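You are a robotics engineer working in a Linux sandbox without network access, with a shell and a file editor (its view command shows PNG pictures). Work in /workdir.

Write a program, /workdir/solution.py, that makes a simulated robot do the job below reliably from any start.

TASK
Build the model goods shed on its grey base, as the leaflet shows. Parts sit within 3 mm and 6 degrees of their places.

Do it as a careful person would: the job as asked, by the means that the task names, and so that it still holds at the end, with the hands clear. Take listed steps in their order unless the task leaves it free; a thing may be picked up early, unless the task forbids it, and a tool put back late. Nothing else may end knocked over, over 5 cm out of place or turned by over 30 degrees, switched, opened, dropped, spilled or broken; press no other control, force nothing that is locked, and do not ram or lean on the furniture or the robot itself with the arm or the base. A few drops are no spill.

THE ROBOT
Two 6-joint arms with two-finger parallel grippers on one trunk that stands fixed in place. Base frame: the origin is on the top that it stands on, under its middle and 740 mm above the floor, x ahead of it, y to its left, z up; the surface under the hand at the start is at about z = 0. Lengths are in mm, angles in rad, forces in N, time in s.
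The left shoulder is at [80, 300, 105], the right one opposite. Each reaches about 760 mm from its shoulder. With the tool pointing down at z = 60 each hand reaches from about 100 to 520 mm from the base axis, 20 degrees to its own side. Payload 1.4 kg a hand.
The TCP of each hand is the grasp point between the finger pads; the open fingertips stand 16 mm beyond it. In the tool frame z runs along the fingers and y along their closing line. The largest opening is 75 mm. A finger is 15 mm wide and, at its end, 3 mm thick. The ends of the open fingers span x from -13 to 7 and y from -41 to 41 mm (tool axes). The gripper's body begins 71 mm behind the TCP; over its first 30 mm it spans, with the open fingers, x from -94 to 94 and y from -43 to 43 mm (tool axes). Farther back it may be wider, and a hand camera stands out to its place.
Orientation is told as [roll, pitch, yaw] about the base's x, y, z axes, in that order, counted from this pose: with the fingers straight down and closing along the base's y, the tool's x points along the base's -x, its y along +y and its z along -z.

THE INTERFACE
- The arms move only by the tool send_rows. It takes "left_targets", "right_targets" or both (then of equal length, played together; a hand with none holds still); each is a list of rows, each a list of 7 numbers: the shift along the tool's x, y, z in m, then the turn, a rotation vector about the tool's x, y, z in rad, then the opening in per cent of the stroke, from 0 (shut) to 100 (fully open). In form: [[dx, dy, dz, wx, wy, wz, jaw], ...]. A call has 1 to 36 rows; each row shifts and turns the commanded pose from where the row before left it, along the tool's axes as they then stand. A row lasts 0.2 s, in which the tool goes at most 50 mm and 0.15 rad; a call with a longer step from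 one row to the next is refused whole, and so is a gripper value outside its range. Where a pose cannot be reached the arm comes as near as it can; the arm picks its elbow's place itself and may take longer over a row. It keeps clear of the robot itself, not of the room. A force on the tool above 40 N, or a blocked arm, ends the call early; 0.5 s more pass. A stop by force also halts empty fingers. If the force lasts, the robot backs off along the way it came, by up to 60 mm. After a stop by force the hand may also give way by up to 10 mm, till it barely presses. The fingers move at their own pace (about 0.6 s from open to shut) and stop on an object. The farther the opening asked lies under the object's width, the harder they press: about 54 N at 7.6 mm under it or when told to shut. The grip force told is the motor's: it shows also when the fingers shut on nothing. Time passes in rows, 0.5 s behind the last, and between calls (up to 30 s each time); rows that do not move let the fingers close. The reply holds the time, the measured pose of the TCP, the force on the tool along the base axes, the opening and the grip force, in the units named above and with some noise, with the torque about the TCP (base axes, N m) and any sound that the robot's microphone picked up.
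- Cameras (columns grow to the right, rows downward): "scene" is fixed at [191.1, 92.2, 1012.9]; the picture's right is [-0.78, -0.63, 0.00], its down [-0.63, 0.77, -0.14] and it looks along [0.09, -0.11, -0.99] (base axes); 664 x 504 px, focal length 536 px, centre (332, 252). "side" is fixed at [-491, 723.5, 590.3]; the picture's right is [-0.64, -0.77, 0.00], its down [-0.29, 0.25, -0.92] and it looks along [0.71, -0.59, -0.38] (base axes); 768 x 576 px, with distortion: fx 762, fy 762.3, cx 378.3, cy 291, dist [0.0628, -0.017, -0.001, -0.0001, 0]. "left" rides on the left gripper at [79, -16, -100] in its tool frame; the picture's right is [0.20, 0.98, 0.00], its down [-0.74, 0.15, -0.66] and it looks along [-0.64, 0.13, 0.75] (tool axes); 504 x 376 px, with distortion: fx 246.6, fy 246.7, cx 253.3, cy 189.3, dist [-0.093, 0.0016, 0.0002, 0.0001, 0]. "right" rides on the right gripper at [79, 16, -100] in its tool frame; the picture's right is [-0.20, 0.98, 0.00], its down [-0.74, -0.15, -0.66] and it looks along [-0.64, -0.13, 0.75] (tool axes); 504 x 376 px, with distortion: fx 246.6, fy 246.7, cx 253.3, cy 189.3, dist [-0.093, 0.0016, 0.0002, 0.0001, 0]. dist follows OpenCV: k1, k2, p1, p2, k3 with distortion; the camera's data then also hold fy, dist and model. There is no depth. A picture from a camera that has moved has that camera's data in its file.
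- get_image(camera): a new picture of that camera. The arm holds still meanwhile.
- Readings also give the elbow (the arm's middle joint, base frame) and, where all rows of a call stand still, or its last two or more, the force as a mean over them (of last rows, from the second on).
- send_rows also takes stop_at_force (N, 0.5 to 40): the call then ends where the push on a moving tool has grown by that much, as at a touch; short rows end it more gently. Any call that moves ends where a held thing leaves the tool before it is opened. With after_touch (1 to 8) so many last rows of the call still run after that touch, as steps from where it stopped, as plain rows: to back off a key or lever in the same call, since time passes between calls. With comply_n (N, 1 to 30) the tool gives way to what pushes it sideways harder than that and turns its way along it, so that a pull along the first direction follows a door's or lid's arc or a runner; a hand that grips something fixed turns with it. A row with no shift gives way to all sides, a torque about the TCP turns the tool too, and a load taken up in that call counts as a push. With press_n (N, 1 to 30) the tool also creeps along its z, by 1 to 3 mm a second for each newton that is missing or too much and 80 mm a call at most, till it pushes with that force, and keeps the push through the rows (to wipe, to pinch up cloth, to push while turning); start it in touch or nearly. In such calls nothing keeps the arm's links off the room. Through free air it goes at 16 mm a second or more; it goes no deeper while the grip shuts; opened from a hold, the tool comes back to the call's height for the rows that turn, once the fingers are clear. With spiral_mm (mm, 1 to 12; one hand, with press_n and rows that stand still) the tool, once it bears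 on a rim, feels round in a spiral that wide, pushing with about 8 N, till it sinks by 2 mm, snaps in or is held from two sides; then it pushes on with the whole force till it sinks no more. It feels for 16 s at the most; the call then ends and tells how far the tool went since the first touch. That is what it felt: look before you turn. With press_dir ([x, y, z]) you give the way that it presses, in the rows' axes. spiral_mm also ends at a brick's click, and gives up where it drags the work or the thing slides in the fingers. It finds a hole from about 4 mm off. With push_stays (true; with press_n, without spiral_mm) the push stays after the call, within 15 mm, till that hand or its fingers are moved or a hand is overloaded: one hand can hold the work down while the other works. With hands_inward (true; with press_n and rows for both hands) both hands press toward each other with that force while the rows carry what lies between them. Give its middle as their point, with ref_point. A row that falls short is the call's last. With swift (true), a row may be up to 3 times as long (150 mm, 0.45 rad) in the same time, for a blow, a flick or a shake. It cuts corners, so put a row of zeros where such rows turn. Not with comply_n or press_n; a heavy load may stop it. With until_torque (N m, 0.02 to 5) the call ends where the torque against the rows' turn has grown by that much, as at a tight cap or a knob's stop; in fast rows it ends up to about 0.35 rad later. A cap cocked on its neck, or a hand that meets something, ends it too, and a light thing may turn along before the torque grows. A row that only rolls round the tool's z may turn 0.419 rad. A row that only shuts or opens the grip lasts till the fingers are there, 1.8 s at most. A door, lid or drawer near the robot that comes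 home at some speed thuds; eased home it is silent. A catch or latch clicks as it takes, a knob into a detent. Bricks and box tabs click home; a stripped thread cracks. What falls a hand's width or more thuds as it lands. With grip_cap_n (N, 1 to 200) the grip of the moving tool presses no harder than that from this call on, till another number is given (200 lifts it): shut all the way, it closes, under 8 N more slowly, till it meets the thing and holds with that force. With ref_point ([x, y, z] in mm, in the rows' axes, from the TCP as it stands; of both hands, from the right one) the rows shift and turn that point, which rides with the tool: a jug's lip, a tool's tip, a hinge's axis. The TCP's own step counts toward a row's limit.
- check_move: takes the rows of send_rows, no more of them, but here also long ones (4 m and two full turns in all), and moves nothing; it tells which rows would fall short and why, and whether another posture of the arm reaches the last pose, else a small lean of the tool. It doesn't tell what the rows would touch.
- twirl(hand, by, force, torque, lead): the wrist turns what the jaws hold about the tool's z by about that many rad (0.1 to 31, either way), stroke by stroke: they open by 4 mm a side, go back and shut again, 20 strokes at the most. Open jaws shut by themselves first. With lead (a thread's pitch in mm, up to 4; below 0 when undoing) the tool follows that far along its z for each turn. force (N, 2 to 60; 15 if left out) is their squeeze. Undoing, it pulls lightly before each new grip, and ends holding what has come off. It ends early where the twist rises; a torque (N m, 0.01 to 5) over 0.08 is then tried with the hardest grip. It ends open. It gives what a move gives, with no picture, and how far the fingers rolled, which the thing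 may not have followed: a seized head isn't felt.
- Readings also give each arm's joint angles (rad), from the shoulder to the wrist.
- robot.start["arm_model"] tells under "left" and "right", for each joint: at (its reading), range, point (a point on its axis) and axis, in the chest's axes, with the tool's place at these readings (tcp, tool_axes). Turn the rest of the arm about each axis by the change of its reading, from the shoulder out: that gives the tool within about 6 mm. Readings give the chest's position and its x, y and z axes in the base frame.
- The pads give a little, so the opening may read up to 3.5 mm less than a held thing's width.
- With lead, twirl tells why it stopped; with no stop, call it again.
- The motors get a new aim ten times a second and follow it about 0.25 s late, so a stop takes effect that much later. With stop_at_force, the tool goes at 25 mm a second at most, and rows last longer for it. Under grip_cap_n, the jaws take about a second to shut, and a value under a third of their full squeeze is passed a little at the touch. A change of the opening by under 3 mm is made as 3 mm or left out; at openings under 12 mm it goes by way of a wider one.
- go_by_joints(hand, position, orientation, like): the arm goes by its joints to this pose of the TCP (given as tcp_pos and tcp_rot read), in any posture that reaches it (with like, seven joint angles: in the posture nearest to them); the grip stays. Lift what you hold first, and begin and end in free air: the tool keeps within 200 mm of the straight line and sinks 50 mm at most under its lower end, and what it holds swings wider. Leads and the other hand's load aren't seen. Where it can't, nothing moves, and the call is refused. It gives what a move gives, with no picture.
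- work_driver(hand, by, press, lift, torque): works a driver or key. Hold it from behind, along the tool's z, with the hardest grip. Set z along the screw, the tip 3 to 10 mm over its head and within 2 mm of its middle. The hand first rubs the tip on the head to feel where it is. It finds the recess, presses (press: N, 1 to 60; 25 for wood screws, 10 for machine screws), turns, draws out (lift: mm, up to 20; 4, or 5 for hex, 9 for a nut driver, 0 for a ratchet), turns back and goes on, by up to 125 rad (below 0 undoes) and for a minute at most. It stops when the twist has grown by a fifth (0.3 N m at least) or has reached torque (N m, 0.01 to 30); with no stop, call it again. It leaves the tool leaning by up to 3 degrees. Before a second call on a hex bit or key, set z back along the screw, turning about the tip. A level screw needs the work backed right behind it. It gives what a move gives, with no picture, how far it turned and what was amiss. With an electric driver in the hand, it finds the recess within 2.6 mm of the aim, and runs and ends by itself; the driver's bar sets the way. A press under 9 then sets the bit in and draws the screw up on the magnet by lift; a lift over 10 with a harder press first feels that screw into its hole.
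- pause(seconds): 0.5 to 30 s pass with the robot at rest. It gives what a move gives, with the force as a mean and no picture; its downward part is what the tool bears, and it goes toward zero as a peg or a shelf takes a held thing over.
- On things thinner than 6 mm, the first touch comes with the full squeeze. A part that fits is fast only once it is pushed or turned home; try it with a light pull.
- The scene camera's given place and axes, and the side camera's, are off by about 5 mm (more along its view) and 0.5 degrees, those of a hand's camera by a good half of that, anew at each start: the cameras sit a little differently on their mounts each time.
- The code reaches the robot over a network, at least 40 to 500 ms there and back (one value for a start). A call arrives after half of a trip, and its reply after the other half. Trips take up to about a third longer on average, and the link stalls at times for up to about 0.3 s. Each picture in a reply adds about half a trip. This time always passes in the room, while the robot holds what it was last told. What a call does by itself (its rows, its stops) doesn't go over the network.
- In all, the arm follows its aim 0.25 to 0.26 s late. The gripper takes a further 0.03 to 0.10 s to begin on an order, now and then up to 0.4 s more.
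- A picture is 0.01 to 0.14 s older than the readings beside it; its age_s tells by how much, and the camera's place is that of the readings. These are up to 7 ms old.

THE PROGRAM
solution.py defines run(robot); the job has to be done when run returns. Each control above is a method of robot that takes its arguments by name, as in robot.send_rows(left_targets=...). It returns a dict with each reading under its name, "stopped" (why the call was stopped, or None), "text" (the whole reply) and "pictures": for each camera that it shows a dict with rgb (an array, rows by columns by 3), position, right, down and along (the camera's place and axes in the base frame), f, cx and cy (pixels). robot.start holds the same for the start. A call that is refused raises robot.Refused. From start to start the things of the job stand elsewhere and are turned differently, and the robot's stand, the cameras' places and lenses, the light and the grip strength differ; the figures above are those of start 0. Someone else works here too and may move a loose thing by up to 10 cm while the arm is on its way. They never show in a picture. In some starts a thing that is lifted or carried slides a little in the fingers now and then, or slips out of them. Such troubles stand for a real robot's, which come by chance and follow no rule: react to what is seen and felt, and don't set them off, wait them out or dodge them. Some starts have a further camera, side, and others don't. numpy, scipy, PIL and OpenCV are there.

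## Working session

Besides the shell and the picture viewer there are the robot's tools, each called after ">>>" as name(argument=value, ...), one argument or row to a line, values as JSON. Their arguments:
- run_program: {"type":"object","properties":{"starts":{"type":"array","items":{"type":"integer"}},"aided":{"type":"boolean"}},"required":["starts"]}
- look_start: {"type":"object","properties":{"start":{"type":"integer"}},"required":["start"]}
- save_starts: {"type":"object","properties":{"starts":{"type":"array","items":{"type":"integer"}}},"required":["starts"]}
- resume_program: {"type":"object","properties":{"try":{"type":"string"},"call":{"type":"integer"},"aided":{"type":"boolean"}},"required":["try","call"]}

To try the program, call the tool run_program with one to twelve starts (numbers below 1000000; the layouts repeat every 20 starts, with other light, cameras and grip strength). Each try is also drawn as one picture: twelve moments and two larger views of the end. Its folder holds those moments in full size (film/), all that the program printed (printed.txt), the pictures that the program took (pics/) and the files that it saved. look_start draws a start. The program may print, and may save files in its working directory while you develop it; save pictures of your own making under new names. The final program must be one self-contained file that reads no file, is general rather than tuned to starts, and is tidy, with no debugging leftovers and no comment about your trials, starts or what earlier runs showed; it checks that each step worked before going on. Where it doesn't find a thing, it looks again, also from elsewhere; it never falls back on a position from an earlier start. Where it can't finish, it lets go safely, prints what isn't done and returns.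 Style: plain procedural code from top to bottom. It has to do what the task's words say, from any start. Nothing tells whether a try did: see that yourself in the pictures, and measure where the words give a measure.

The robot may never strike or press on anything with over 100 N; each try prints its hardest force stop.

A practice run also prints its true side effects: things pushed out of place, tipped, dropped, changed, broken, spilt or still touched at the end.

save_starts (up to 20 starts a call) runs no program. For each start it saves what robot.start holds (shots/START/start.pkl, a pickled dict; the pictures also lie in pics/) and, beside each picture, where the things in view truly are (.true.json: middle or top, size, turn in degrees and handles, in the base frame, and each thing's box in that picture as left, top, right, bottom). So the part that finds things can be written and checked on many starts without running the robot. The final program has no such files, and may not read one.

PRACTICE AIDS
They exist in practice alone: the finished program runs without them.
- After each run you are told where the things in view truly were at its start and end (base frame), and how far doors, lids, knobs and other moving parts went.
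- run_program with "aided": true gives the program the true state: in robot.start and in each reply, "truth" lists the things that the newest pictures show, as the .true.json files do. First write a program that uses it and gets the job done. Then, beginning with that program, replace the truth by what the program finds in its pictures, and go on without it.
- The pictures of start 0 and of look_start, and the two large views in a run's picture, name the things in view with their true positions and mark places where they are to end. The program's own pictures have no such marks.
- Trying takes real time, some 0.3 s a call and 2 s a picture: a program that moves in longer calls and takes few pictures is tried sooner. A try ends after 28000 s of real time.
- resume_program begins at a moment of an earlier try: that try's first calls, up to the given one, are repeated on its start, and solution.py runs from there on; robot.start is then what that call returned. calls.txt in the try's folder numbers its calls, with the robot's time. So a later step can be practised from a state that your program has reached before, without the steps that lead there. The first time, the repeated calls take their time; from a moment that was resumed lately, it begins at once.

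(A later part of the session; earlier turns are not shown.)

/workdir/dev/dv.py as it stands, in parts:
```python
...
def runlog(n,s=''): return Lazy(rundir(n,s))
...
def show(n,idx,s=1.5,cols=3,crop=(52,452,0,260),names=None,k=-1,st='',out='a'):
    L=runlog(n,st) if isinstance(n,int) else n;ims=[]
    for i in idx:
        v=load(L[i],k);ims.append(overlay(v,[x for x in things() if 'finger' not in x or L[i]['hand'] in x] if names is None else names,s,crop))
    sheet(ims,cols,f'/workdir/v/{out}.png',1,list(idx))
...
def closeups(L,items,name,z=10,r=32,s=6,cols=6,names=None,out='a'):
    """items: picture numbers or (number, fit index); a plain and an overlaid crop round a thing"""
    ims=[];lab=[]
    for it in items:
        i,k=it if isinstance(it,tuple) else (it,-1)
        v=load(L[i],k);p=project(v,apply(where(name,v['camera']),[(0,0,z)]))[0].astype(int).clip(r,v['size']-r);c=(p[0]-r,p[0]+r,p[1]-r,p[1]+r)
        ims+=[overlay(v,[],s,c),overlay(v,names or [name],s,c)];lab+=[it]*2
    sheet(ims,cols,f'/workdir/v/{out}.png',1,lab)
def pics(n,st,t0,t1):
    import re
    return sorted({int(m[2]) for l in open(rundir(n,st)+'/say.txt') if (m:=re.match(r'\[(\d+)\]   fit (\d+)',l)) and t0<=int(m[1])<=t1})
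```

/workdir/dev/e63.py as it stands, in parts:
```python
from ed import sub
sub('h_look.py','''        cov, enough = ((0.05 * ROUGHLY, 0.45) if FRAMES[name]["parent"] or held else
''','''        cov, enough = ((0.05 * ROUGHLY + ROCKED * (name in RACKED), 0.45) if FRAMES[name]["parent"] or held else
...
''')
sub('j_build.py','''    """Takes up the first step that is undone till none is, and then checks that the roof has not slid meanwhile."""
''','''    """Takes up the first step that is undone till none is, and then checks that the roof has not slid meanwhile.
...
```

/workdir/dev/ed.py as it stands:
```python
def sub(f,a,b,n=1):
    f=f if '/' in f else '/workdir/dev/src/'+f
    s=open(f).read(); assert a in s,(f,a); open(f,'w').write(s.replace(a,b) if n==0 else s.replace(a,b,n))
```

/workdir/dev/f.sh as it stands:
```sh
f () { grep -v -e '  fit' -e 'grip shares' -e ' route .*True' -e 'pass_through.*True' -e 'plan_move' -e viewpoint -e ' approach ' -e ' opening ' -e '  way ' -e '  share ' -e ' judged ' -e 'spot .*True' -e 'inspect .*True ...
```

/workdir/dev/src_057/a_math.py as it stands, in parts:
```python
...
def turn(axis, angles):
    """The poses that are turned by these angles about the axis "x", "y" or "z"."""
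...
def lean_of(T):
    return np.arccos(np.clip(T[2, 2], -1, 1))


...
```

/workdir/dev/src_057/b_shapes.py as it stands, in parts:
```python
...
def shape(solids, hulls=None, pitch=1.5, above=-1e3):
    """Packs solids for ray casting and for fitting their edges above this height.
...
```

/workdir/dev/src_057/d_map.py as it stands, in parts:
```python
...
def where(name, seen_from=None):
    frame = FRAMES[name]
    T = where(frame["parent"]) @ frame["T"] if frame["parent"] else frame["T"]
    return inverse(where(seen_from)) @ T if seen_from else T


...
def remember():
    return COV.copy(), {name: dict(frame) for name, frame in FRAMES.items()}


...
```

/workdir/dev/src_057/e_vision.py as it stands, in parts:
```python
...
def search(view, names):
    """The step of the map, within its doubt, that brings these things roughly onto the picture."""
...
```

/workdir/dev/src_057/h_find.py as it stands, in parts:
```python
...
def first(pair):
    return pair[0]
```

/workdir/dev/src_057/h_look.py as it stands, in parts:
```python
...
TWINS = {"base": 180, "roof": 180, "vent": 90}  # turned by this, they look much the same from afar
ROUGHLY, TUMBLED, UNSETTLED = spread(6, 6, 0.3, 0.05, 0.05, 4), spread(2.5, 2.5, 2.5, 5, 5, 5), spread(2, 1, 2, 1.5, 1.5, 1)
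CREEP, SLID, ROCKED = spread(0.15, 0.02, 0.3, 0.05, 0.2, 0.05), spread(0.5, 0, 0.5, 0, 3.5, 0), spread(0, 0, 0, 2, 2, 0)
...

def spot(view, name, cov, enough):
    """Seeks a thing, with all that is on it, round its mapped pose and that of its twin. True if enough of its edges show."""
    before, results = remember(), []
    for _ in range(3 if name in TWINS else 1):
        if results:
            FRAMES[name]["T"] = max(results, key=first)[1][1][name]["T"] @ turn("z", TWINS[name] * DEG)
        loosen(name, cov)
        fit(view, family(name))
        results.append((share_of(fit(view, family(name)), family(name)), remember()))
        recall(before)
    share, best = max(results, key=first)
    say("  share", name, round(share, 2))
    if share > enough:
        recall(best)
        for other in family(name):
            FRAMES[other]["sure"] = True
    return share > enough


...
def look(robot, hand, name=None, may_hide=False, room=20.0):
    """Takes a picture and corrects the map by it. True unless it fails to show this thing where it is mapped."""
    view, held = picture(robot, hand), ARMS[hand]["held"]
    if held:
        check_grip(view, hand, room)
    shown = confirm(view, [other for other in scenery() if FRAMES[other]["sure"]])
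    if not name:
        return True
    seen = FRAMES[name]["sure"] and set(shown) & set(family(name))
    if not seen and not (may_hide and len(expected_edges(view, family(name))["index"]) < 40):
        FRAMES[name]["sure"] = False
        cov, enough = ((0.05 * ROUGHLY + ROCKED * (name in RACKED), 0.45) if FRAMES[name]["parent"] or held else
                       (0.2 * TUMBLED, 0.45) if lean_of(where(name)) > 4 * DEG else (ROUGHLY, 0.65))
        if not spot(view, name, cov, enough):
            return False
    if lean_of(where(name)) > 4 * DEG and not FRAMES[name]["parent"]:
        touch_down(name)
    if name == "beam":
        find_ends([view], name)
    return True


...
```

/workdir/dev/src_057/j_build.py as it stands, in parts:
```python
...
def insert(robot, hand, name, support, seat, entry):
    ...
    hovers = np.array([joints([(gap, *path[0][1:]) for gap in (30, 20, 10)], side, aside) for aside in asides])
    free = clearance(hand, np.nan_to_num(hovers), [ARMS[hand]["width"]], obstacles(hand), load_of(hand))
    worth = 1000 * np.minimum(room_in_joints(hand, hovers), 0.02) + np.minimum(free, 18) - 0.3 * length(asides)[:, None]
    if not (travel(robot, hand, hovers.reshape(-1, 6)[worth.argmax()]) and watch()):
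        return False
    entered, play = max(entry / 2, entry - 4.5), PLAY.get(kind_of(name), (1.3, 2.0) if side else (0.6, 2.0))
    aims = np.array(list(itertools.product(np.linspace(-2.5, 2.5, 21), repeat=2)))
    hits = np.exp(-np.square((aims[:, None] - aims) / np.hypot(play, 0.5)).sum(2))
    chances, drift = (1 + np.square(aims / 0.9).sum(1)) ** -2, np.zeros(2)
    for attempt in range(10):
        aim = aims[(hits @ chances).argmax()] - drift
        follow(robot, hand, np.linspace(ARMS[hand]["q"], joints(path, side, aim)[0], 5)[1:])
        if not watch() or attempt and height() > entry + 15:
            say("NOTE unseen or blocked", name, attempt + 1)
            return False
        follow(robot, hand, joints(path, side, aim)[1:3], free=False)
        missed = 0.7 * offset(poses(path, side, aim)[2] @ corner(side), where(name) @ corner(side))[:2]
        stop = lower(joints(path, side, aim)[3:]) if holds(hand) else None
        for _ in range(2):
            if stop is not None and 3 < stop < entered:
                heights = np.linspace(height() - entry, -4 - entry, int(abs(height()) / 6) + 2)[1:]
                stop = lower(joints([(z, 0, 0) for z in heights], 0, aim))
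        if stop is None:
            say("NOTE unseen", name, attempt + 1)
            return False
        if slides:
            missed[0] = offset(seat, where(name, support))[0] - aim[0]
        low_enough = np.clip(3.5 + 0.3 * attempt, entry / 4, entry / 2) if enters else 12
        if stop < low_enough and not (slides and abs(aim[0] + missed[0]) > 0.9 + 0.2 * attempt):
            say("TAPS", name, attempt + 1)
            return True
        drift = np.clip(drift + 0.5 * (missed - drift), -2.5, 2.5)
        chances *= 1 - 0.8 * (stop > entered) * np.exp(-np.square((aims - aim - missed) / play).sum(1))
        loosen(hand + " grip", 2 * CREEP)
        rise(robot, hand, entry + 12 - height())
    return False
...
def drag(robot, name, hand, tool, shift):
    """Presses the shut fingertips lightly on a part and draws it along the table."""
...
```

>>> resume_program(
  try="057_start6016",
  call=479,
  aided=true,
)

```text
start 6016: the program ran to its end; ended at 1234 s after 3 calls; force stops 0; side effects: gs roof is still touched; picture: runs/058_start6016/film.png
truly, at the start (base frame, mm): goods shed base middle [321.0, 19.0, 10.0], turned 3.0 degrees; grooved timber post middle [210.0, -127.0, 41.0], turned -90.0 degrees; grooved timber post middle [210.0, -175.0, 41.0], turned -90.0 degrees; grooved timber post middle [210.0, -223.0, 41.0], turned -90.0 degrees; grooved timber post middle [260.0, -127.0, 41.0], turned -90.0 degrees; grooved timber post middle [260.0, -175.0, 41.0], turned -90.0 degrees; grooved timber post middle [260.0, -223.0, 41.0], turned -90.0 degrees; door panel middle [211.0, 227.0, 35.0], turned -90.0 degrees; window panel middle [257.0, 227.0, 35.0], turned -90.0 degrees; window panel middle [303.0, 227.0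, 35.0], turned -90.0 degrees; plain brick panel middle [349.0, 227.0, 35.0], turned -90.0 degrees; plastered partition middle [211.0, 317.0, 50.0], turned -90.0 degrees; brick gable middle [280.0, 317.0, 50.0], turned -90.0 degrees; brick gable middle [350.0, 317.0, 50.0], turned -90.0 degrees; ridge beam middle [431.0, 215.0, 8.0], turned -90.0 degrees; slate roof middle [397.0, -170.0, 26.0], turned -103.0 degrees
truly, at the end (base frame, mm): goods shed base middle [321.0, 19.0, 10.0], turned 3.0 degrees; grooved timber post middle [309.0, 59.0, 42.0], turned -178.0 degrees; grooved timber post middle [380.0, -18.0, 42.0], turned -178.0 degrees; grooved timber post middle [377.0, 62.0, 42.0], turned -88.0 degrees; grooved timber post middle [245.0, -24.0, 42.0], turned -87.0 degrees; grooved timber post middle [241.0, 56.0, 42.0], turned 2.0 degrees; grooved timber post middle [312.0, -21.0, 42.0], turned 92.0 degrees; door panel middle [278.0, -23.0, 49.0], turned 3.0 degrees; window panel middle [343.0, 60.0, 49.0], turned 3.0 degrees; window panel middle [346.0, -19.0, 49.0], turned 2.0 degrees; plain brick panel middle [274.0, 58.0, 49.0], turned -178.0 degrees; plastered partition middle [311.0, 19.0, 64.0], turned 92.0 degrees; brick gable middle [243.0, 16.0, 64.0], turned 92.0 degrees; brick gable middle [379.0, 22.0, 64.0], turned 93.0 degrees; ridge beam middle [311.0, 19.0, 106.0], turned 2.0 degrees; slate roof middle [309.0, 19.0, 104.0], turned 2.0 degrees
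plastered part [-10.    0.5] 64.0 tilt 0; brick gable [-78.1   1.1] 64.0 tilt 0; brick gable [58.1 -0. ] 64.0 tilt 0; ridge beam [-10.    0.5] 106.0 tilt 0; slate roof [-12.    0.6] 104.0 tilt 1;
```

>>> resume_program(
  try="057_start6016",
  call=484,
  aided=true,
)

```text
start 6016: the program ran to its end; ended at 1244 s after 3 calls; force stops 0; side effects: gs roof is still touched; picture: runs/059_start6016/film.png
truly, at the start (base frame, mm): goods shed base middle [321.0, 19.0, 10.0], turned 3.0 degrees; grooved timber post middle [210.0, -127.0, 41.0], turned -90.0 degrees; grooved timber post middle [210.0, -175.0, 41.0], turned -90.0 degrees; grooved timber post middle [210.0, -223.0, 41.0], turned -90.0 degrees; grooved timber post middle [260.0, -127.0, 41.0], turned -90.0 degrees; grooved timber post middle [260.0, -175.0, 41.0], turned -90.0 degrees; grooved timber post middle [260.0, -223.0, 41.0], turned -90.0 degrees; door panel middle [211.0, 227.0, 35.0], turned -90.0 degrees; window panel middle [257.0, 227.0, 35.0], turned -90.0 degrees; window panel middle [303.0, 227.0, 35.0], turned -90.0 degrees; plain brick panel middle [349.0, 227.0, 35.0], turned -90.0 degrees; plastered partition middle [211.0, 317.0, 50.0], turned -90.0 degrees; brick gable middle [280.0, 317.0, 50.0], turned -90.0 degrees; brick gable middle [350.0, 317.0, 50.0], turned -90.0 degrees; ridge beam middle [431.0, 215.0, 8.0], turned -90.0 degrees; slate roof middle [397.0, -170.0, 26.0], turned -103.0 degrees
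truly, at the end (base frame, mm): goods shed base middle [321.0, 19.0, 10.0], turned 3.0 degrees; grooved timber post middle [309.0, 59.0, 42.0], turned -177.0 degrees; grooved timber post middle [377.0, 62.0, 42.0], turned -88.0 degrees; grooved timber post middle [245.0, -24.0, 42.0], turned -87.0 degrees; grooved timber post middle [241.0, 56.0, 42.0], turned 3.0 degrees; door panel middle [279.0, -23.0, 49.0], turned 3.0 degrees; window panel middle [343.0, 60.0, 49.0], turned 3.0 degrees; plain brick panel middle [276.0, 58.0, 49.0], turned -177.0 degrees; plastered partition middle [311.0, 19.0, 64.0], turned 92.0 degrees; brick gable middle [243.0, 16.0, 64.0], turned 92.0 degrees; ridge beam middle [313.0, 19.0, 106.0], turned 2.0 degrees; slate roof middle [308.0, 20.0, 111.0], turned 3.0 degrees; brick chimney middle [145.0, -27.0, 21.0], turned -154.0 degrees; chimney pot middle [292.0, 152.0, 11.0], turned 174.0 degrees; louvred roof vent middle [454.0, -43.0, 16.0], turned -86.0 degrees; water butt middle [98.0, -103.0, 15.0], turned 16.0 degrees
plastered part [-10.    0.5] 64.0 tilt 0; brick gable [-78.1   1.1] 64.0 tilt 0; ridge beam [-8.   0.4] 106.0 tilt 0; slate roof [-12.9   1.7] 111.0 tilt 1;
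```

>>> resume_program(
  try="057_start6016",
  call=507,
  aided=true,
)

```text
start 6016: the program ran to its end; ended at 1316 s after 3 calls; force stops 0; side effects: none; picture: runs/060_start6016/film.png
truly, at the start (base frame, mm): goods shed base middle [321.0, 19.0, 10.0], turned 3.0 degrees; grooved timber post middle [210.0, -127.0, 41.0], turned -90.0 degrees; grooved timber post middle [210.0, -175.0, 41.0], turned -90.0 degrees; grooved timber post middle [210.0, -223.0, 41.0], turned -90.0 degrees; grooved timber post middle [260.0, -127.0, 41.0], turned -90.0 degrees; grooved timber post middle [260.0, -175.0, 41.0], turned -90.0 degrees; grooved timber post middle [260.0, -223.0, 41.0], turned -90.0 degrees; door panel middle [211.0, 227.0, 35.0], turned -90.0 degrees; window panel middle [257.0, 227.0, 35.0], turned -90.0 degrees; window panel middle [303.0, 227.0, 35.0], turned -90.0 degrees; plain brick panel middle [349.0, 227.0, 35.0], turned -90.0 degrees; plastered partition middle [211.0, 317.0, 50.0], turned -90.0 degrees; brick gable middle [280.0, 317.0, 50.0], turned -90.0 degrees; brick gable middle [350.0, 317.0, 50.0], turned -90.0 degrees; ridge beam middle [431.0, 215.0, 8.0], turned -90.0 degrees; slate roof middle [397.0, -170.0, 26.0], turned -103.0 degrees
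truly, at the end (base frame, mm): goods shed base middle [321.0, 19.0, 10.0], turned 3.0 degrees; grooved timber post middle [309.0, 59.0, 42.0], turned -177.0 degrees; grooved timber post middle [377.0, 62.0, 42.0], turned -88.0 degrees; grooved timber post middle [245.0, -24.0, 42.0], turned -87.0 degrees; grooved timber post middle [241.0, 56.0, 42.0], turned 3.0 degrees; window panel middle [343.0, 60.0, 49.0], turned 3.0 degrees; plain brick panel middle [276.0, 58.0, 49.0], turned -177.0 degrees; brick gable middle [243.0, 16.0, 64.0], turned 92.0 degrees; slate roof middle [311.0, 19.0, 101.0], turned 3.0 degrees; brick chimney middle [145.0, -27.0, 21.0], turned -154.0 degrees; chimney pot middle [292.0, 152.0, 11.0], turned 174.0 degrees; louvred roof vent middle [454.0, -43.0, 16.0], turned -86.0 degrees; water butt middle [98.0, -103.0, 15.0], turned 16.0 degrees; goods shed leaflet middle [589.0, 50.0, 133.0], turned -90.0 degrees; parapet wall middle [330.0, 426.0, 11.0], turned 0.0 degrees; window core middle [320.0, -325.0, 13.0], turned -90.0 degrees
brick gable [-78.1   1.1] 64.0 tilt 0; slate roof [-10.    0.5] 101.0 tilt 0;
```

```bash
cd /workdir/dev; cat > t97.py <<'EOF'
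import glob,re,sys,numpy as np
np.set_printoptions(precision=1,suppress=True,linewidth=200)
def vec(s): return np.array(s.split(),float)
PART=sys.argv[1];A=[];first=[];drag=[]
for d in sorted(sum([glob.glob(f'/workdir/runs/{n}_*') for n in sys.argv[2:]],[])):
    on=False
    for l in open(d+'/say.txt'):
        m=re.match(r'\[(\d+)\] STEP (\w+(?: \d)?) (left|right) .* (base|wall rack|None) \[',l)
        if m: on=m[2]==PART and m[4]=='base';seq=[];low=False
        if not on: continue
        if 'lowered' in l: low=True
        m=re.search(r'seen True \[([^]]*)\] (\S+)',l)
        if m:
            if low:
                seq.append((vec(m[1]),float(m[2])))
                if len(seq)==1: first.append((seq[0][0][0],seq[0][0][2],seq[0][1]))
                else: drag.append(seq[-1][0][0]-seq[-2][0][0])
            else: seq=[]
            low=False
        m=re.search(r'seated\? (\w+(?: \d)?) (\w+) \[([^]]*)\] \[([^]]*)\]',l)
        if m and seq: A.append((len(seq),seq[-1][0][0],seq[-1][0][2],seq[-1][1],vec(m[3])[0]));on=False
A=np.array(A);first=np.array(first)
print('first stops: x',np.percentile(abs(first[:,0]),[50,80,95,100]),'z',np.percentile(first[:,1],[0,10,50,90,100]),'height',np.percentile(first[:,2],[0,10,50,80,90,100]),len(first))
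print('drag in 2nd push',np.sort(drag))
for n in (1,2):
    B=A[(A[:,0]>1)==(n>1)];print(n,len(B),'release z',np.percentile(B[:,2],[0,50,100]),'x after - x before',np.sort(B[:,4]-B[:,1]))
EOF
python t97.py roof 042 046 050 057; python t97.py beam 042 046 050 057
```

```text
first stops: x [0.6 1.4 2.1 2.9] z [-0.   0.6  1.3  2.6  3.3] height [0.4 1.2 2.  2.7 3.1 4.4] 70
drag in 2nd push [-0.8 -0.7 -0.6 -0.4 -0.3 -0.1  0.2  0.3  0.4  1.3  1.9  4.2]
1 37 release z [0.4 1.3 2.7] x after - x before [-0.7 -0.7 -0.5 -0.5 -0.4 -0.4 -0.4 -0.4 -0.4 -0.3 -0.3 -0.3 -0.3 -0.3 -0.3 -0.3 -0.2 -0.2 -0.2 -0.2 -0.1 -0.1 -0.1 -0.1 -0.1 -0.1  0.   0.   0.1  0.1  0.2  0.2  0.2  0.3  0.3  0.3  0.5]
2 9 release z [-0.5 -0.2  0.5] x after - x before [-0.6 -0.2 -0.2 -0.   0.   0.1  0.2  0.3  0.4]
first stops: x [0.5 1.3 3.3 5.2] z [ 0.9  1.8  3.  10.2 13.2] height [ 1.2  2.1  3.2  4.2 12.  14.4] 67
drag in 2nd push [-2.2 -1.4 -1.2 -1.2 -1.1 -0.7 -0.7 -0.7 -0.6 -0.5 -0.4 -0.2 -0.1 -0.1  0.2  0.3  0.3  0.3  0.4  0.5  0.6  0.6  0.6  0.7  0.7  0.8  0.8  0.8  0.8  0.9  1.   1.   1.1  1.3  2.1  2.3]
1 19 release z [0.9 2.1 2.8] x after - x before [-4.6 -2.8 -0.7 -0.7 -0.6 -0.5 -0.3 -0.3 -0.2 -0.2 -0.2 -0.   0.2  0.2  0.2  0.4  0.4  0.7  1.1]
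2 25 release z [-0.5  0.2  1.2] x after - x before [-0.8 -0.7 -0.5 -0.4 -0.4 -0.4 -0.3 -0.3 -0.3 -0.2 -0.2 -0.2 -0.2 -0.2 -0.2 -0.1  0.1  0.1  0.1  0.2  0.3  0.4  0.5  0.5  0.8]
```

```bash
cd /workdir/dev; cat > e64.py <<'EOF'
from ed import sub
sub('j_build.py','''    chances, drift = (1 + np.square(aims / 0.9).sum(1)) ** -2, np.zeros(2)
''','''    chances, drift = (1 + np.square(aims / 0.9).sum(1)) ** -2, np.zeros(2)
    home = 5.5 if name == "roof" else 3  # the roof is not pressed down, which would drag the beam along
''')
sub('j_build.py','''            if stop is not None and 3 < stop < entered:''','''            if stop is not None and home < stop < entered:''')
sub('j_build.py','''np.clip(3.5 + 0.3 * attempt, entry / 4, entry / 2)''','''np.clip(home + 0.5 + 0.3 * attempt, entry / 4, entry / 2)''')
sub('h_look.py','''def spot(view, name, cov, enough):
    """Seeks a thing, with all that is on it, round its mapped pose and that of its twin. True if enough of its edges show."""
    before, results = remember(), []
    for _ in range(3 if name in TWINS else 1):
        if results:
            FRAMES[name]["T"] = max(results, key=first)[1][1][name]["T"] @ turn("z", TWINS[name] * DEG)
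''','''def spot(view, name, cov, enough, twin=None):
    """Seeks a thing, with all that is on it, round its mapped pose and that of its twin. True if enough of its edges show."""
    before, results = remember(), []
    for _ in range(3 if twin else 1):
        if results:
            FRAMES[name]["T"] = max(results, key=first)[1][1][name]["T"] @ turn("z", twin * DEG)
''')
sub('h_look.py','''        cov, enough = ((0.05 * ROUGHLY + ROCKED * (name in RACKED), 0.45) if FRAMES[name]["parent"] or held else
                       (0.2 * TUMBLED, 0.45) if lean_of(where(name)) > 4 * DEG else (ROUGHLY, 0.65))
        if not spot(view, name, cov, enough):
''','''        search = ((0.05 * ROUGHLY + ROCKED * (name in RACKED), 0.45) if FRAMES[name]["parent"] or held else
                  (0.2 * TUMBLED, 0.45) if lean_of(where(name)) > 4 * DEG else (ROUGHLY, 0.65, TWINS.get(name)))
        if not spot(view, name, *search):
''')
EOF
PYTHONPATH=. python e64.py; . ./f.sh; f ../runs/057_start6015 1150 1260 130 | grep -e gauged -e seated -e spot -e TAPS | head; echo; f ../runs/057_start6012 1300 1345 130 | head -12; echo; grep -e 'STEP window 2' -e 'seated? window 2' -e 'STEP beam' -e 'seated? beam' ../runs/057_start6019/say.txt | sed 's/  */ /g' | cut -c1-120;  grep -h -A3 'END chimney' ../runs/057*/say.txt | sed 's/.*END //; s/  */ /g' | awk '{gsub(/[][]/,""); printf "%s(%.1f %.1f %.1f) ", substr($1,1,1),$2,$3,$4; if($1=="pot")print ""}'
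```

```text
[1154] TAPS beam 2
[1166] gauged beam left [-115. -114. 251.] [-1.04 -0.13 0.84 0.21 0.3 -0.05] [0.57 0.81 1.03]
[1182] gauged beam right [105. -96. 267.] [-0.73 0.26 0.28 0.17 -0.08 -0.39] [0.25 0.41 0.45]
[1199] spot beam -> False 0.2s
[1199] gauged beam left [-85. 6. 303.] [-0.74 0.29 0.25 0.19 -0.07 -0.39] [0.22 0.27 0.3 ]
[1199] seated? beam False [-0.74 0.29 0.25 0.19 -0.07 -0.39] [0.22 0.27 0.3 1.18 0.25 0.2 ]
[1222] gauged beam right [ -16. -132. 275.] [-0.54 0.19 0.11 0.17 -0.27 -0.61] [0.45 0.45 0.49]
[1238] gauged beam left [-189. -64. 233.] [-0.43 0.31 0.15 0.48 0.01 -0.41] [0.19 0.28 0.3 ]
[1238] seated? beam True [-0.43 0.31 0.15 0.48 0.01 -0.41] [0.19 0.28 0.3 1.1 0.22 0.19]
[1240] seated? roof True [ 224.84 58.76 -74.96 0.04 0.06 -159.48] [0.1 0.15 0.15 0.04 0.04 0.04]

[1304] gauged vent right [-128. 48. 293.] [-0.17 -0.49 3.99 -2.67 0.22 89.91] [0.58 0.7 0.66]
[1312] gauged vent right [ -47. -143. 253.] [-0.49 -0.34 4.49 -2.6 -1.01 89.54] [0.57 0.67 0.58]
[1312] gauge vent roof -> None 35.5s
[1312] seated? vent True [-0.49 -0.34 4.49 -2.6 -1.01 89.54] [0.57 0.67 0.58 1.49 1.44 1.47]
[1312] STEP vent right 0.64 tilt 9 lean 0 [-1.56 0. 31.86] 17.0 0.71 roof [-47. 0. 43.2] 0
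[1318] spot vent -> False 0.4s
[1318] take right vent -> False 6.4s
[1324] locate vent -> True 6.0s
[1330] gauged vent right [-166. -45. 274.] [ 0.46 2.58 3.68 2.17 3.36 -0.32] [1.56 0.93 1.67]
[1336] gauged vent right [ -43. -128. 263.] [-1.38 2.17 1.49 1.71 3.55 -0.57] [0.78 0.79 0.56]
[1343] gauged vent right [-152. 53. 276.] [-1.42 1.95 1.32 1.62 3.48 -0.47] [0.75 0.63 0.34]

[888] seated? window 2 True [203.3 -54.54 -13.62 0.3 -0.04 2.01] [0.27 0.25 0.13 0.14 0.08 0.14]
[889] STEP window 2 left 0.62 tilt 20 lean 0 [ 2.74 -0. 60.52] 5.5 0.75 base [ 24. -40. 18.] 0
[986] seated? window 2 True [-2.09 -2.1 9.12 -1.55 1.06 -0.01] [0.4 0.27 0.19 0.29 0.39 0.48]
[987] STEP window 2 left 0.62 tilt 21 lean 0 [ 2.74 -0. 60.52] 5.5 0.75 base [ 24. -40. 18.] 0
[1053] seated? window 2 True [ 0.18 0.21 0.3 -0.33 0.27 0.03] [1.4 0.88 0.98 0.86 2.2 0.53]
[1083] seated? beam True [262.16 139.02 -97.4 -0.02 -0.03 -22.93] [0.24 0.22 0.21 0.1 0.07 0.07]
[1084] STEP beam left 0.48 tilt 10 lean 0 [-44.34 0. 20.79] 10 0.5 base [-10. 0. 98.] 0
[1174] seated? beam True [ 1.57 -0.24 0.32 -0.06 -0.05 0.35] [0.19 0.3 0.26 1.36 0.24 0.21]
[1175] STEP beam right 0.65 tilt 10 lean 0 [-22.35 0. 16.86] 10 0.66 base [-10. 0. 98.] 0
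[1261] seated? beam True [-0.08 0.21 0.35 0.61 -0.21 -0.3 ] [0.21 0.35 0.35 1.23 0.28 0.26]
c(-0.1 -0.4 0.2) v(-0.2 -0.1 0.2) b(0.3 0.0 -0.0) p(0.1 -0.4 -0.2) 
-(0.0 0.0 0.0) c(-0.3 -0.5 0.3) v(-0.4 -0.4 0.1) b(0.0 0.2 -0.1) p(-0.1 0.4 -0.1) 
-(0.0 0.0 0.0) c(-0.2 0.1 0.3) v(-0.1 0.6 0.6) b(-1.5 1.4 -2.3) p(0.1 -0.4 -0.3) 
-(0.0 0.0 0.0) c(-0.2 0.1 0.3) v(-0.3 -0.1 0.4) b(-0.5 -0.0 0.3) p(-0.2 -0.1 -0.2) 
-(0.0 0.0 0.0) c(-0.3 0.1 0.2) v(-0.4 -0.1 0.2) b(0.9 0.3 0.2) p(-0.3 -0.4 -0.1) 
-(0.0 0.0 0.0) c(-0.2 -0.3 0.3) v(-0.3 0.2 0.4) b(-0.2 -0.2 0.1) p(-0.2 0.1 -0.4) 
-(0.0 0.0 0.0) c(-0.1 0.3 0.3) v(-0.3 0.3 0.3) b(0.2 -0.3 0.1) p(0.3 0.0 -0.2) 
-(0.0 0.0 0.0) c(-0.4 -0.3 0.3) v(0.2 -0.2 0.5) b(-0.3 0.3 -0.0) p(0.3 0.0 -0.1) 
-(0.0 0.0 0.0) c(-0.2 -0.3 0.3) v(0.1 -0.4 0.2) b(0.3 -0.5 0.1) p(-0.3 -0.2 -0.2) 
-(0.0 0.0 0.0) c(-0.3 0.0 0.3) v(-0.4 0.2 0.5) b(0.1 -0.0 0.0) p(0.3 0.3 -0.1) 
-(0.0 0.0 0.0) c(0.4 -0.4 0.3) v(0.5 0.1 0.3) b(0.1 -0.5 -0.0) p(0.3 0.1 -0.1) 
-(0.0 0.0 0.0) c(0.5 -0.3 0.2) v(0.3 0.1 0.2) b(0.7 -0.7 0.4) p(0.0 -0.4 -0.2) 
```

```bash
cd /workdir/dev; . ./f.sh; f ../runs/057_start6012 1270 1560 125 | grep -e gauged -e TAPS -e 'seated' | head -24; cat > t98.py <<'EOF'
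from dv import *
L=runlog(57,'6012');P=pics(57,'6012',1274,1345);print(P)
closeups(L,P[:7],'vent',z=18,r=30,s=4,cols=6)
A=cv2.imread('/workdir/v/a.png')
P=pics(57,'6012',1385,1450);print(P)
closeups(L,P[:6],'barrel',z=15,r=30,s=4,cols=6)
B=cv2.imread('/workdir/v/a.png');cv2.imwrite('/workdir/v/a.png',np.vstack([A,B[:,:A.shape[1]]]))
EOF
OMP_NUM_THREADS=1 python t98.py
```

```text
[1283] gauged vent right [-171. 3. 269.] [ 2.2 -0.37 2.74 0.47 -0.16 89.9 ] [0.68 1.4 2.28]
[1290] gauged vent right [ -27. -112. 271.] [ 1.74 -0.47 5.67 0.06 0.56 89.92] [0.67 1.11 0.91]
[1297] gauged vent right [-178. -98. 229.] [-0.05 -0.43 3.93 -2.7 0.16 89.94] [0.63 0.85 0.7 ]
[1304] gauged vent right [-128. 48. 293.] [-0.17 -0.49 3.99 -2.67 0.22 89.91] [0.58 0.7 0.66]
[1312] gauged vent right [ -47. -143. 253.] [-0.49 -0.34 4.49 -2.6 -1.01 89.54] [0.57 0.67 0.58]
[1312] seated? vent True [-0.49 -0.34 4.49 -2.6 -1.01 89.54] [0.57 0.67 0.58 1.49 1.44 1.47]
[1330] gauged vent right [-166. -45. 274.] [ 0.46 2.58 3.68 2.17 3.36 -0.32] [1.56 0.93 1.67]
[1336] gauged vent right [ -43. -128. 263.] [-1.38 2.17 1.49 1.71 3.55 -0.57] [0.78 0.79 0.56]
[1343] gauged vent right [-152. 53. 276.] [-1.42 1.95 1.32 1.62 3.48 -0.47] [0.75 0.63 0.34]
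[1351] gauged vent right [ -7. -127. 261.] [-1.5 1.8 1.22 1.3 3.45 -0.43] [0.54 0.57 0.25]
[1351] seated? vent True [-1.5 1.8 1.22 1.3 3.45 -0.43] [0.54 0.57 0.25 1.1 1.14 1.04]
[1352] seated? barrel True [359.18 -9.91 -11.97 0.05 -0.04 -2.82] [0.24 0.32 0.29 0.1 0.1 1.68]
[1421] TAPS barrel 2
[1441] gauged barrel right [ 88. 63. 183.] [-0.36 0.6 -2.2 -3. 0.44 0.01] [0.55 1.08 1.07]
[1451] gauged barrel right [ 146. -150. 171.] [-1.72 1.06 -2.72 -2.9 -0.52 -0.15] [0.46 0.66 0.44]
[1458] gauged barrel right [ 46. -185. 185.] [-1.65 0.99 -2.75 -3.07 -0.61 -0.09] [0.41 0.61 0.42]
[1467] gauged barrel right [ 92. -10. 199.] [-1.53 0.58 -3.09 -3.11 -0.49 -0.15] [0.37 0.56 0.37]
[1467] seated? barrel True [-1.53 0.58 -3.09 -3.11 -0.49 -0.15] [0.37 0.56 0.37 0.96 0.77 1.86]
[1468] seated? pot True [ 311.21 31.93 -155.29 -0.25 0.17 -3.62] [0.55 1.38 0.62 0.16 0.15 2.6 ]
[1517] TAPS pot 1
[1531] gauged pot right [-34. -99. 283.] [ 0.46 -0.81 -0.14 -0.49 -0.87 0.03] [0.47 1.17 0.99]
[1536] gauged pot right [-86. -37. 287.] [ 0.3 -0.55 -0.48 -0.92 -0.68 0.1 ] [0.32 0.55 0.43]
[1541] gauged pot right [-73. 38. 295.] [ 0.3 -0.56 -0.43 -0.69 -0.68 0.15] [0.31 0.36 0.29]
[1541] seated? pot True [ 0.3 -0.56 -0.43 -0.69 -0.68 0.15] [0.31 0.36 0.29 0.91 0.84 1.84]
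[151, 152, 153, 154, 155, 156, 157, 158, 159, 160, 161]
[167, 168, 169, 170, 171, 172, 173, 174]
```

View /workdir/v/a.png

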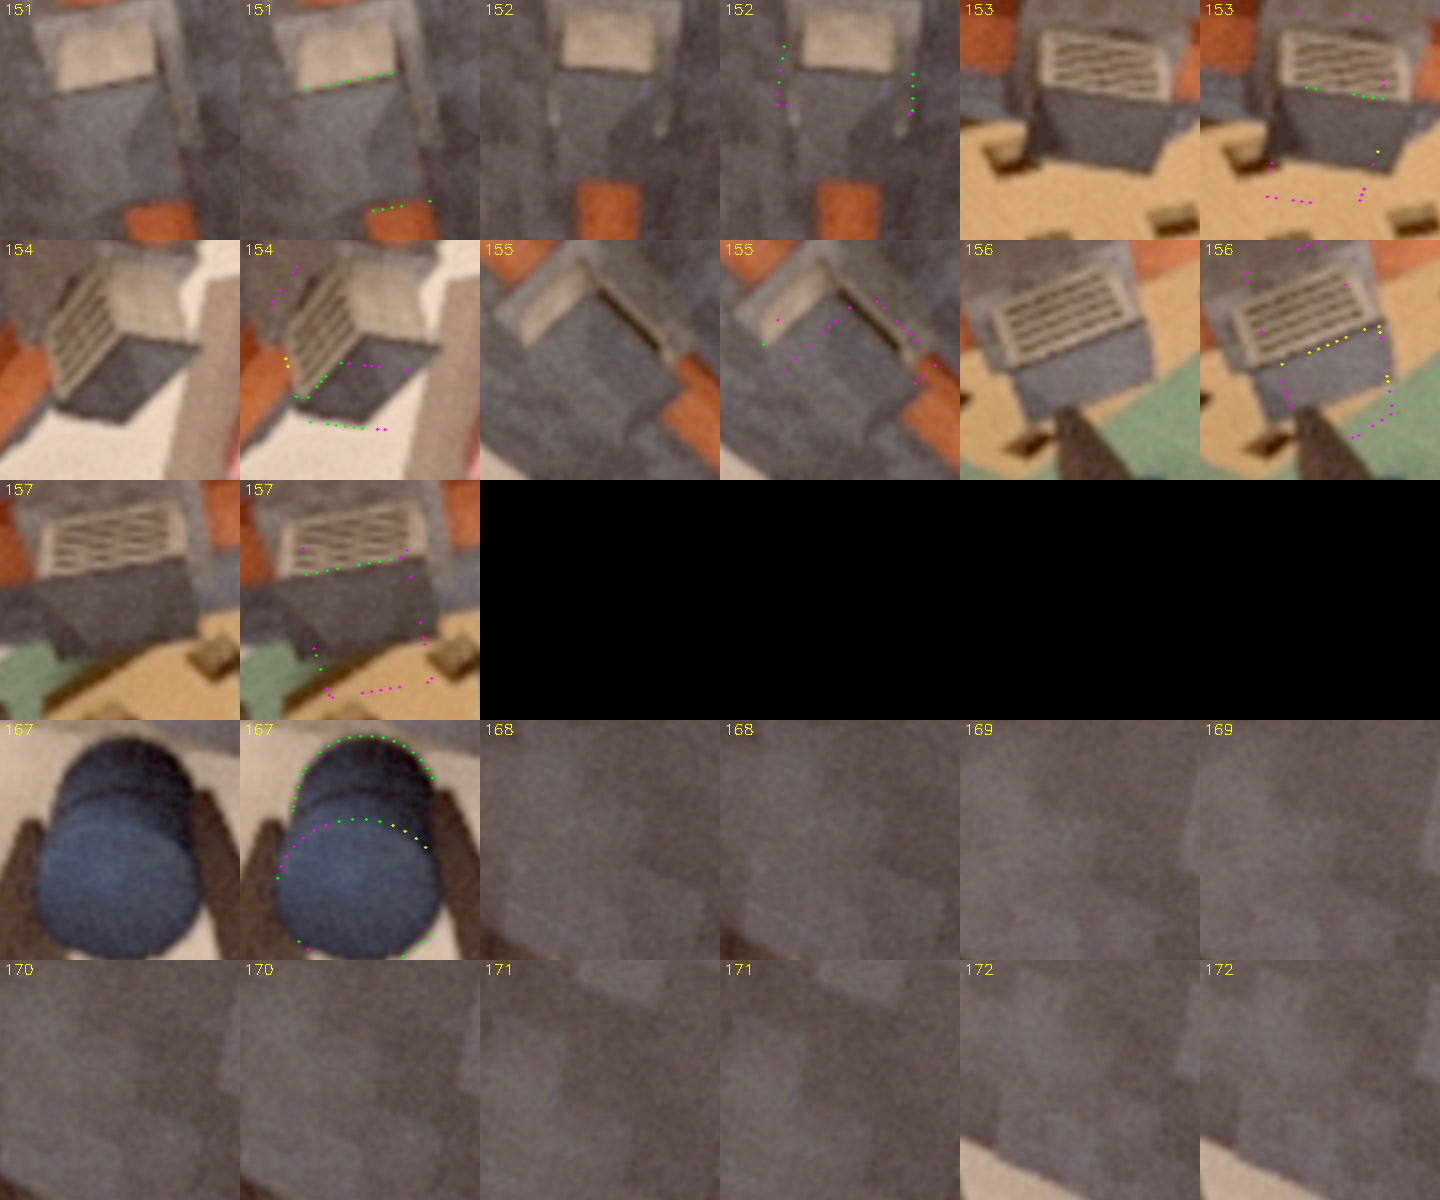

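```bash
cd /workdir; ls dev/*.py | head -100 | tr '\n' ' '; echo; cat dev/mk.py; cat dev/main_dev.py; cat dev/sm.sh; wc -l dev/src/*.py
```

```text
dev/bundle.py dev/camu.py dev/core.py dev/diag.py dev/dv.py dev/e1.py dev/e2.py dev/e3.py dev/e31.py dev/e32.py dev/e33.py dev/e34.py dev/e35.py dev/e36.py dev/e37.py dev/e38.py dev/e4.py dev/e40.py dev/e41.py dev/e42.py dev/e43.py dev/e44.py dev/e5.py dev/e50.py dev/e51.py dev/e52.py dev/e53.py dev/e6.py dev/e60.py dev/e61.py dev/e62.py dev/e63.py dev/e64.py dev/e7.py dev/e8.py dev/ed.py dev/ed1.py dev/expl.py dev/films.py dev/final.py dev/final_045.py dev/fitshape.py dev/kin.py dev/lab.py dev/main_beam.py dev/main_beam2.py dev/main_chk.py dev/main_cold.py dev/main_dev.py dev/main_drop.py dev/main_mid.py dev/main_truth.py dev/mk.py dev/plan.py dev/plan2.py dev/plan3.py dev/res.py dev/resid.py dev/shp.py dev/slide.py dev/t1.py dev/t10.py dev/t11.py dev/t12.py dev/t13.py dev/t14.py dev/t15.py dev/t16.py dev/t17.py dev/t18.py dev/t19.py dev/t2.py dev/t20.py dev/t21.py dev/t3.py dev/t30.py dev/t31.py dev/t32.py dev/t33.py dev/t34.py dev/t35.py dev/t36.py dev/t37.py dev/t4.py dev/t40.py dev/t41.py dev/t42.py dev/t43.py dev/t44.py dev/t45.py dev/t5.py dev/t50.py dev/t51.py dev/t52.py dev/t53.py dev/t54.py dev/t55.py dev/t56.py dev/t57.py dev/t58.py 
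"""strips the dev lines from src and writes final.py"""
import glob,re
out=[]
for f in sorted(glob.glob('/workdir/dev/src/[a-z]_*.py')):
    for l in open(f).read().splitlines():
        if re.search(r'\bsay\(|\bcheckpoint\(|# dev$',l): continue
        out.append(l)
s='\n'.join(out)+'\n';compile(s,'final','exec');open('/workdir/dev/final.py','w').write(s);print(len(out),'lines')
import sys; sys.path.insert(0,'/workdir/dev')
from dv import *
import dv
RESUME=None
def run(robot):
  try:
    if RESUME: restore(RESUME[0]);build(robot);[park(robot,h) for h in HANDS];print(undone())
    else: dv.run(robot)
    picture(robot,'scene')
    for n in ('chimney','vent','barrel','pot'):
        if FRAMES[n]['sure']: say('END',n,six(offset(nearest_seat(n),where(n,STEPS[n][0]))))
  finally: dump()
#!/bin/bash
for d in /workdir/runs/$1*; do echo "== $d $(tail -1 $d/say.txt | cut -c1-8)"; grep -e TAPS $d/say.txt | sed 's/.*TAPS //; s/ \([0-9]*\)$/:\1/' | tr '\n' ',' ; echo; grep -e 'False' -e 'NOTE' $d/say.txt | cut -c1-130 | head -${2:-14}; tail -2 $d/printed.txt 2>/dev/null; done
    85 dev/src/a_math.py
   135 dev/src/b_shapes.py
   117 dev/src/c_parts.py
   103 dev/src/d_map.py
   273 dev/src/e_vision.py
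   216 dev/src/f_arms.py
   170 dev/src/g_plan.py
   110 dev/src/h_find.py
   131 dev/src/h_gone.py
   344 dev/src/h_look.py
   211 dev/src/i_grasp.py
   335 dev/src/j_build.py
    16 dev/src/k_run.py
  2246 total
```

```bash
cd /workdir; diff -r dev/src_057 dev/src | head -80; ls runs | tail -15; df -h /workdir | tail -1
```

```text
diff -r dev/src_057/h_look.py dev/src/h_look.py
43c43
< def spot(view, name, cov, enough):
---
> def spot(view, name, cov, enough, twin=None):
46c46
<     for _ in range(3 if name in TWINS else 1):
---
>     for _ in range(3 if twin else 1):
48c48
<             FRAMES[name]["T"] = max(results, key=first)[1][1][name]["T"] @ turn("z", TWINS[name] * DEG)
---
>             FRAMES[name]["T"] = max(results, key=first)[1][1][name]["T"] @ turn("z", twin * DEG)
115,117c115,117
<         cov, enough = ((0.05 * ROUGHLY + ROCKED * (name in RACKED), 0.45) if FRAMES[name]["parent"] or held else
<                        (0.2 * TUMBLED, 0.45) if lean_of(where(name)) > 4 * DEG else (ROUGHLY, 0.65))
<         if not spot(view, name, cov, enough):
---
>         search = ((0.05 * ROUGHLY + ROCKED * (name in RACKED), 0.45) if FRAMES[name]["parent"] or held else
>                   (0.2 * TUMBLED, 0.45) if lean_of(where(name)) > 4 * DEG else (ROUGHLY, 0.65, TWINS.get(name)))
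>         if not spot(view, name, *search):
diff -r dev/src_057/j_build.py dev/src/j_build.py
155a156
>     home = 5.5 if name == "roof" else 3  # the roof is not pressed down, which would drag the beam along
166c167
<             if stop is not None and 3 < stop < entered:
---
>             if stop is not None and home < stop < entered:
174c175
<         low_enough = np.clip(3.5 + 0.3 * attempt, entry / 4, entry / 2) if enters else 12
---
>         low_enough = np.clip(home + 0.5 + 0.3 * attempt, entry / 4, entry / 2) if enters else 12
057_start6010
057_start6011
057_start6012
057_start6013
057_start6014
057_start6015
057_start6016
057_start6017
057_start6018
057_start6019
057_start6028
057_start6048
058_start6016
059_start6016
060_start6016
/dev/vda        252G   33G   49G  41% /
```

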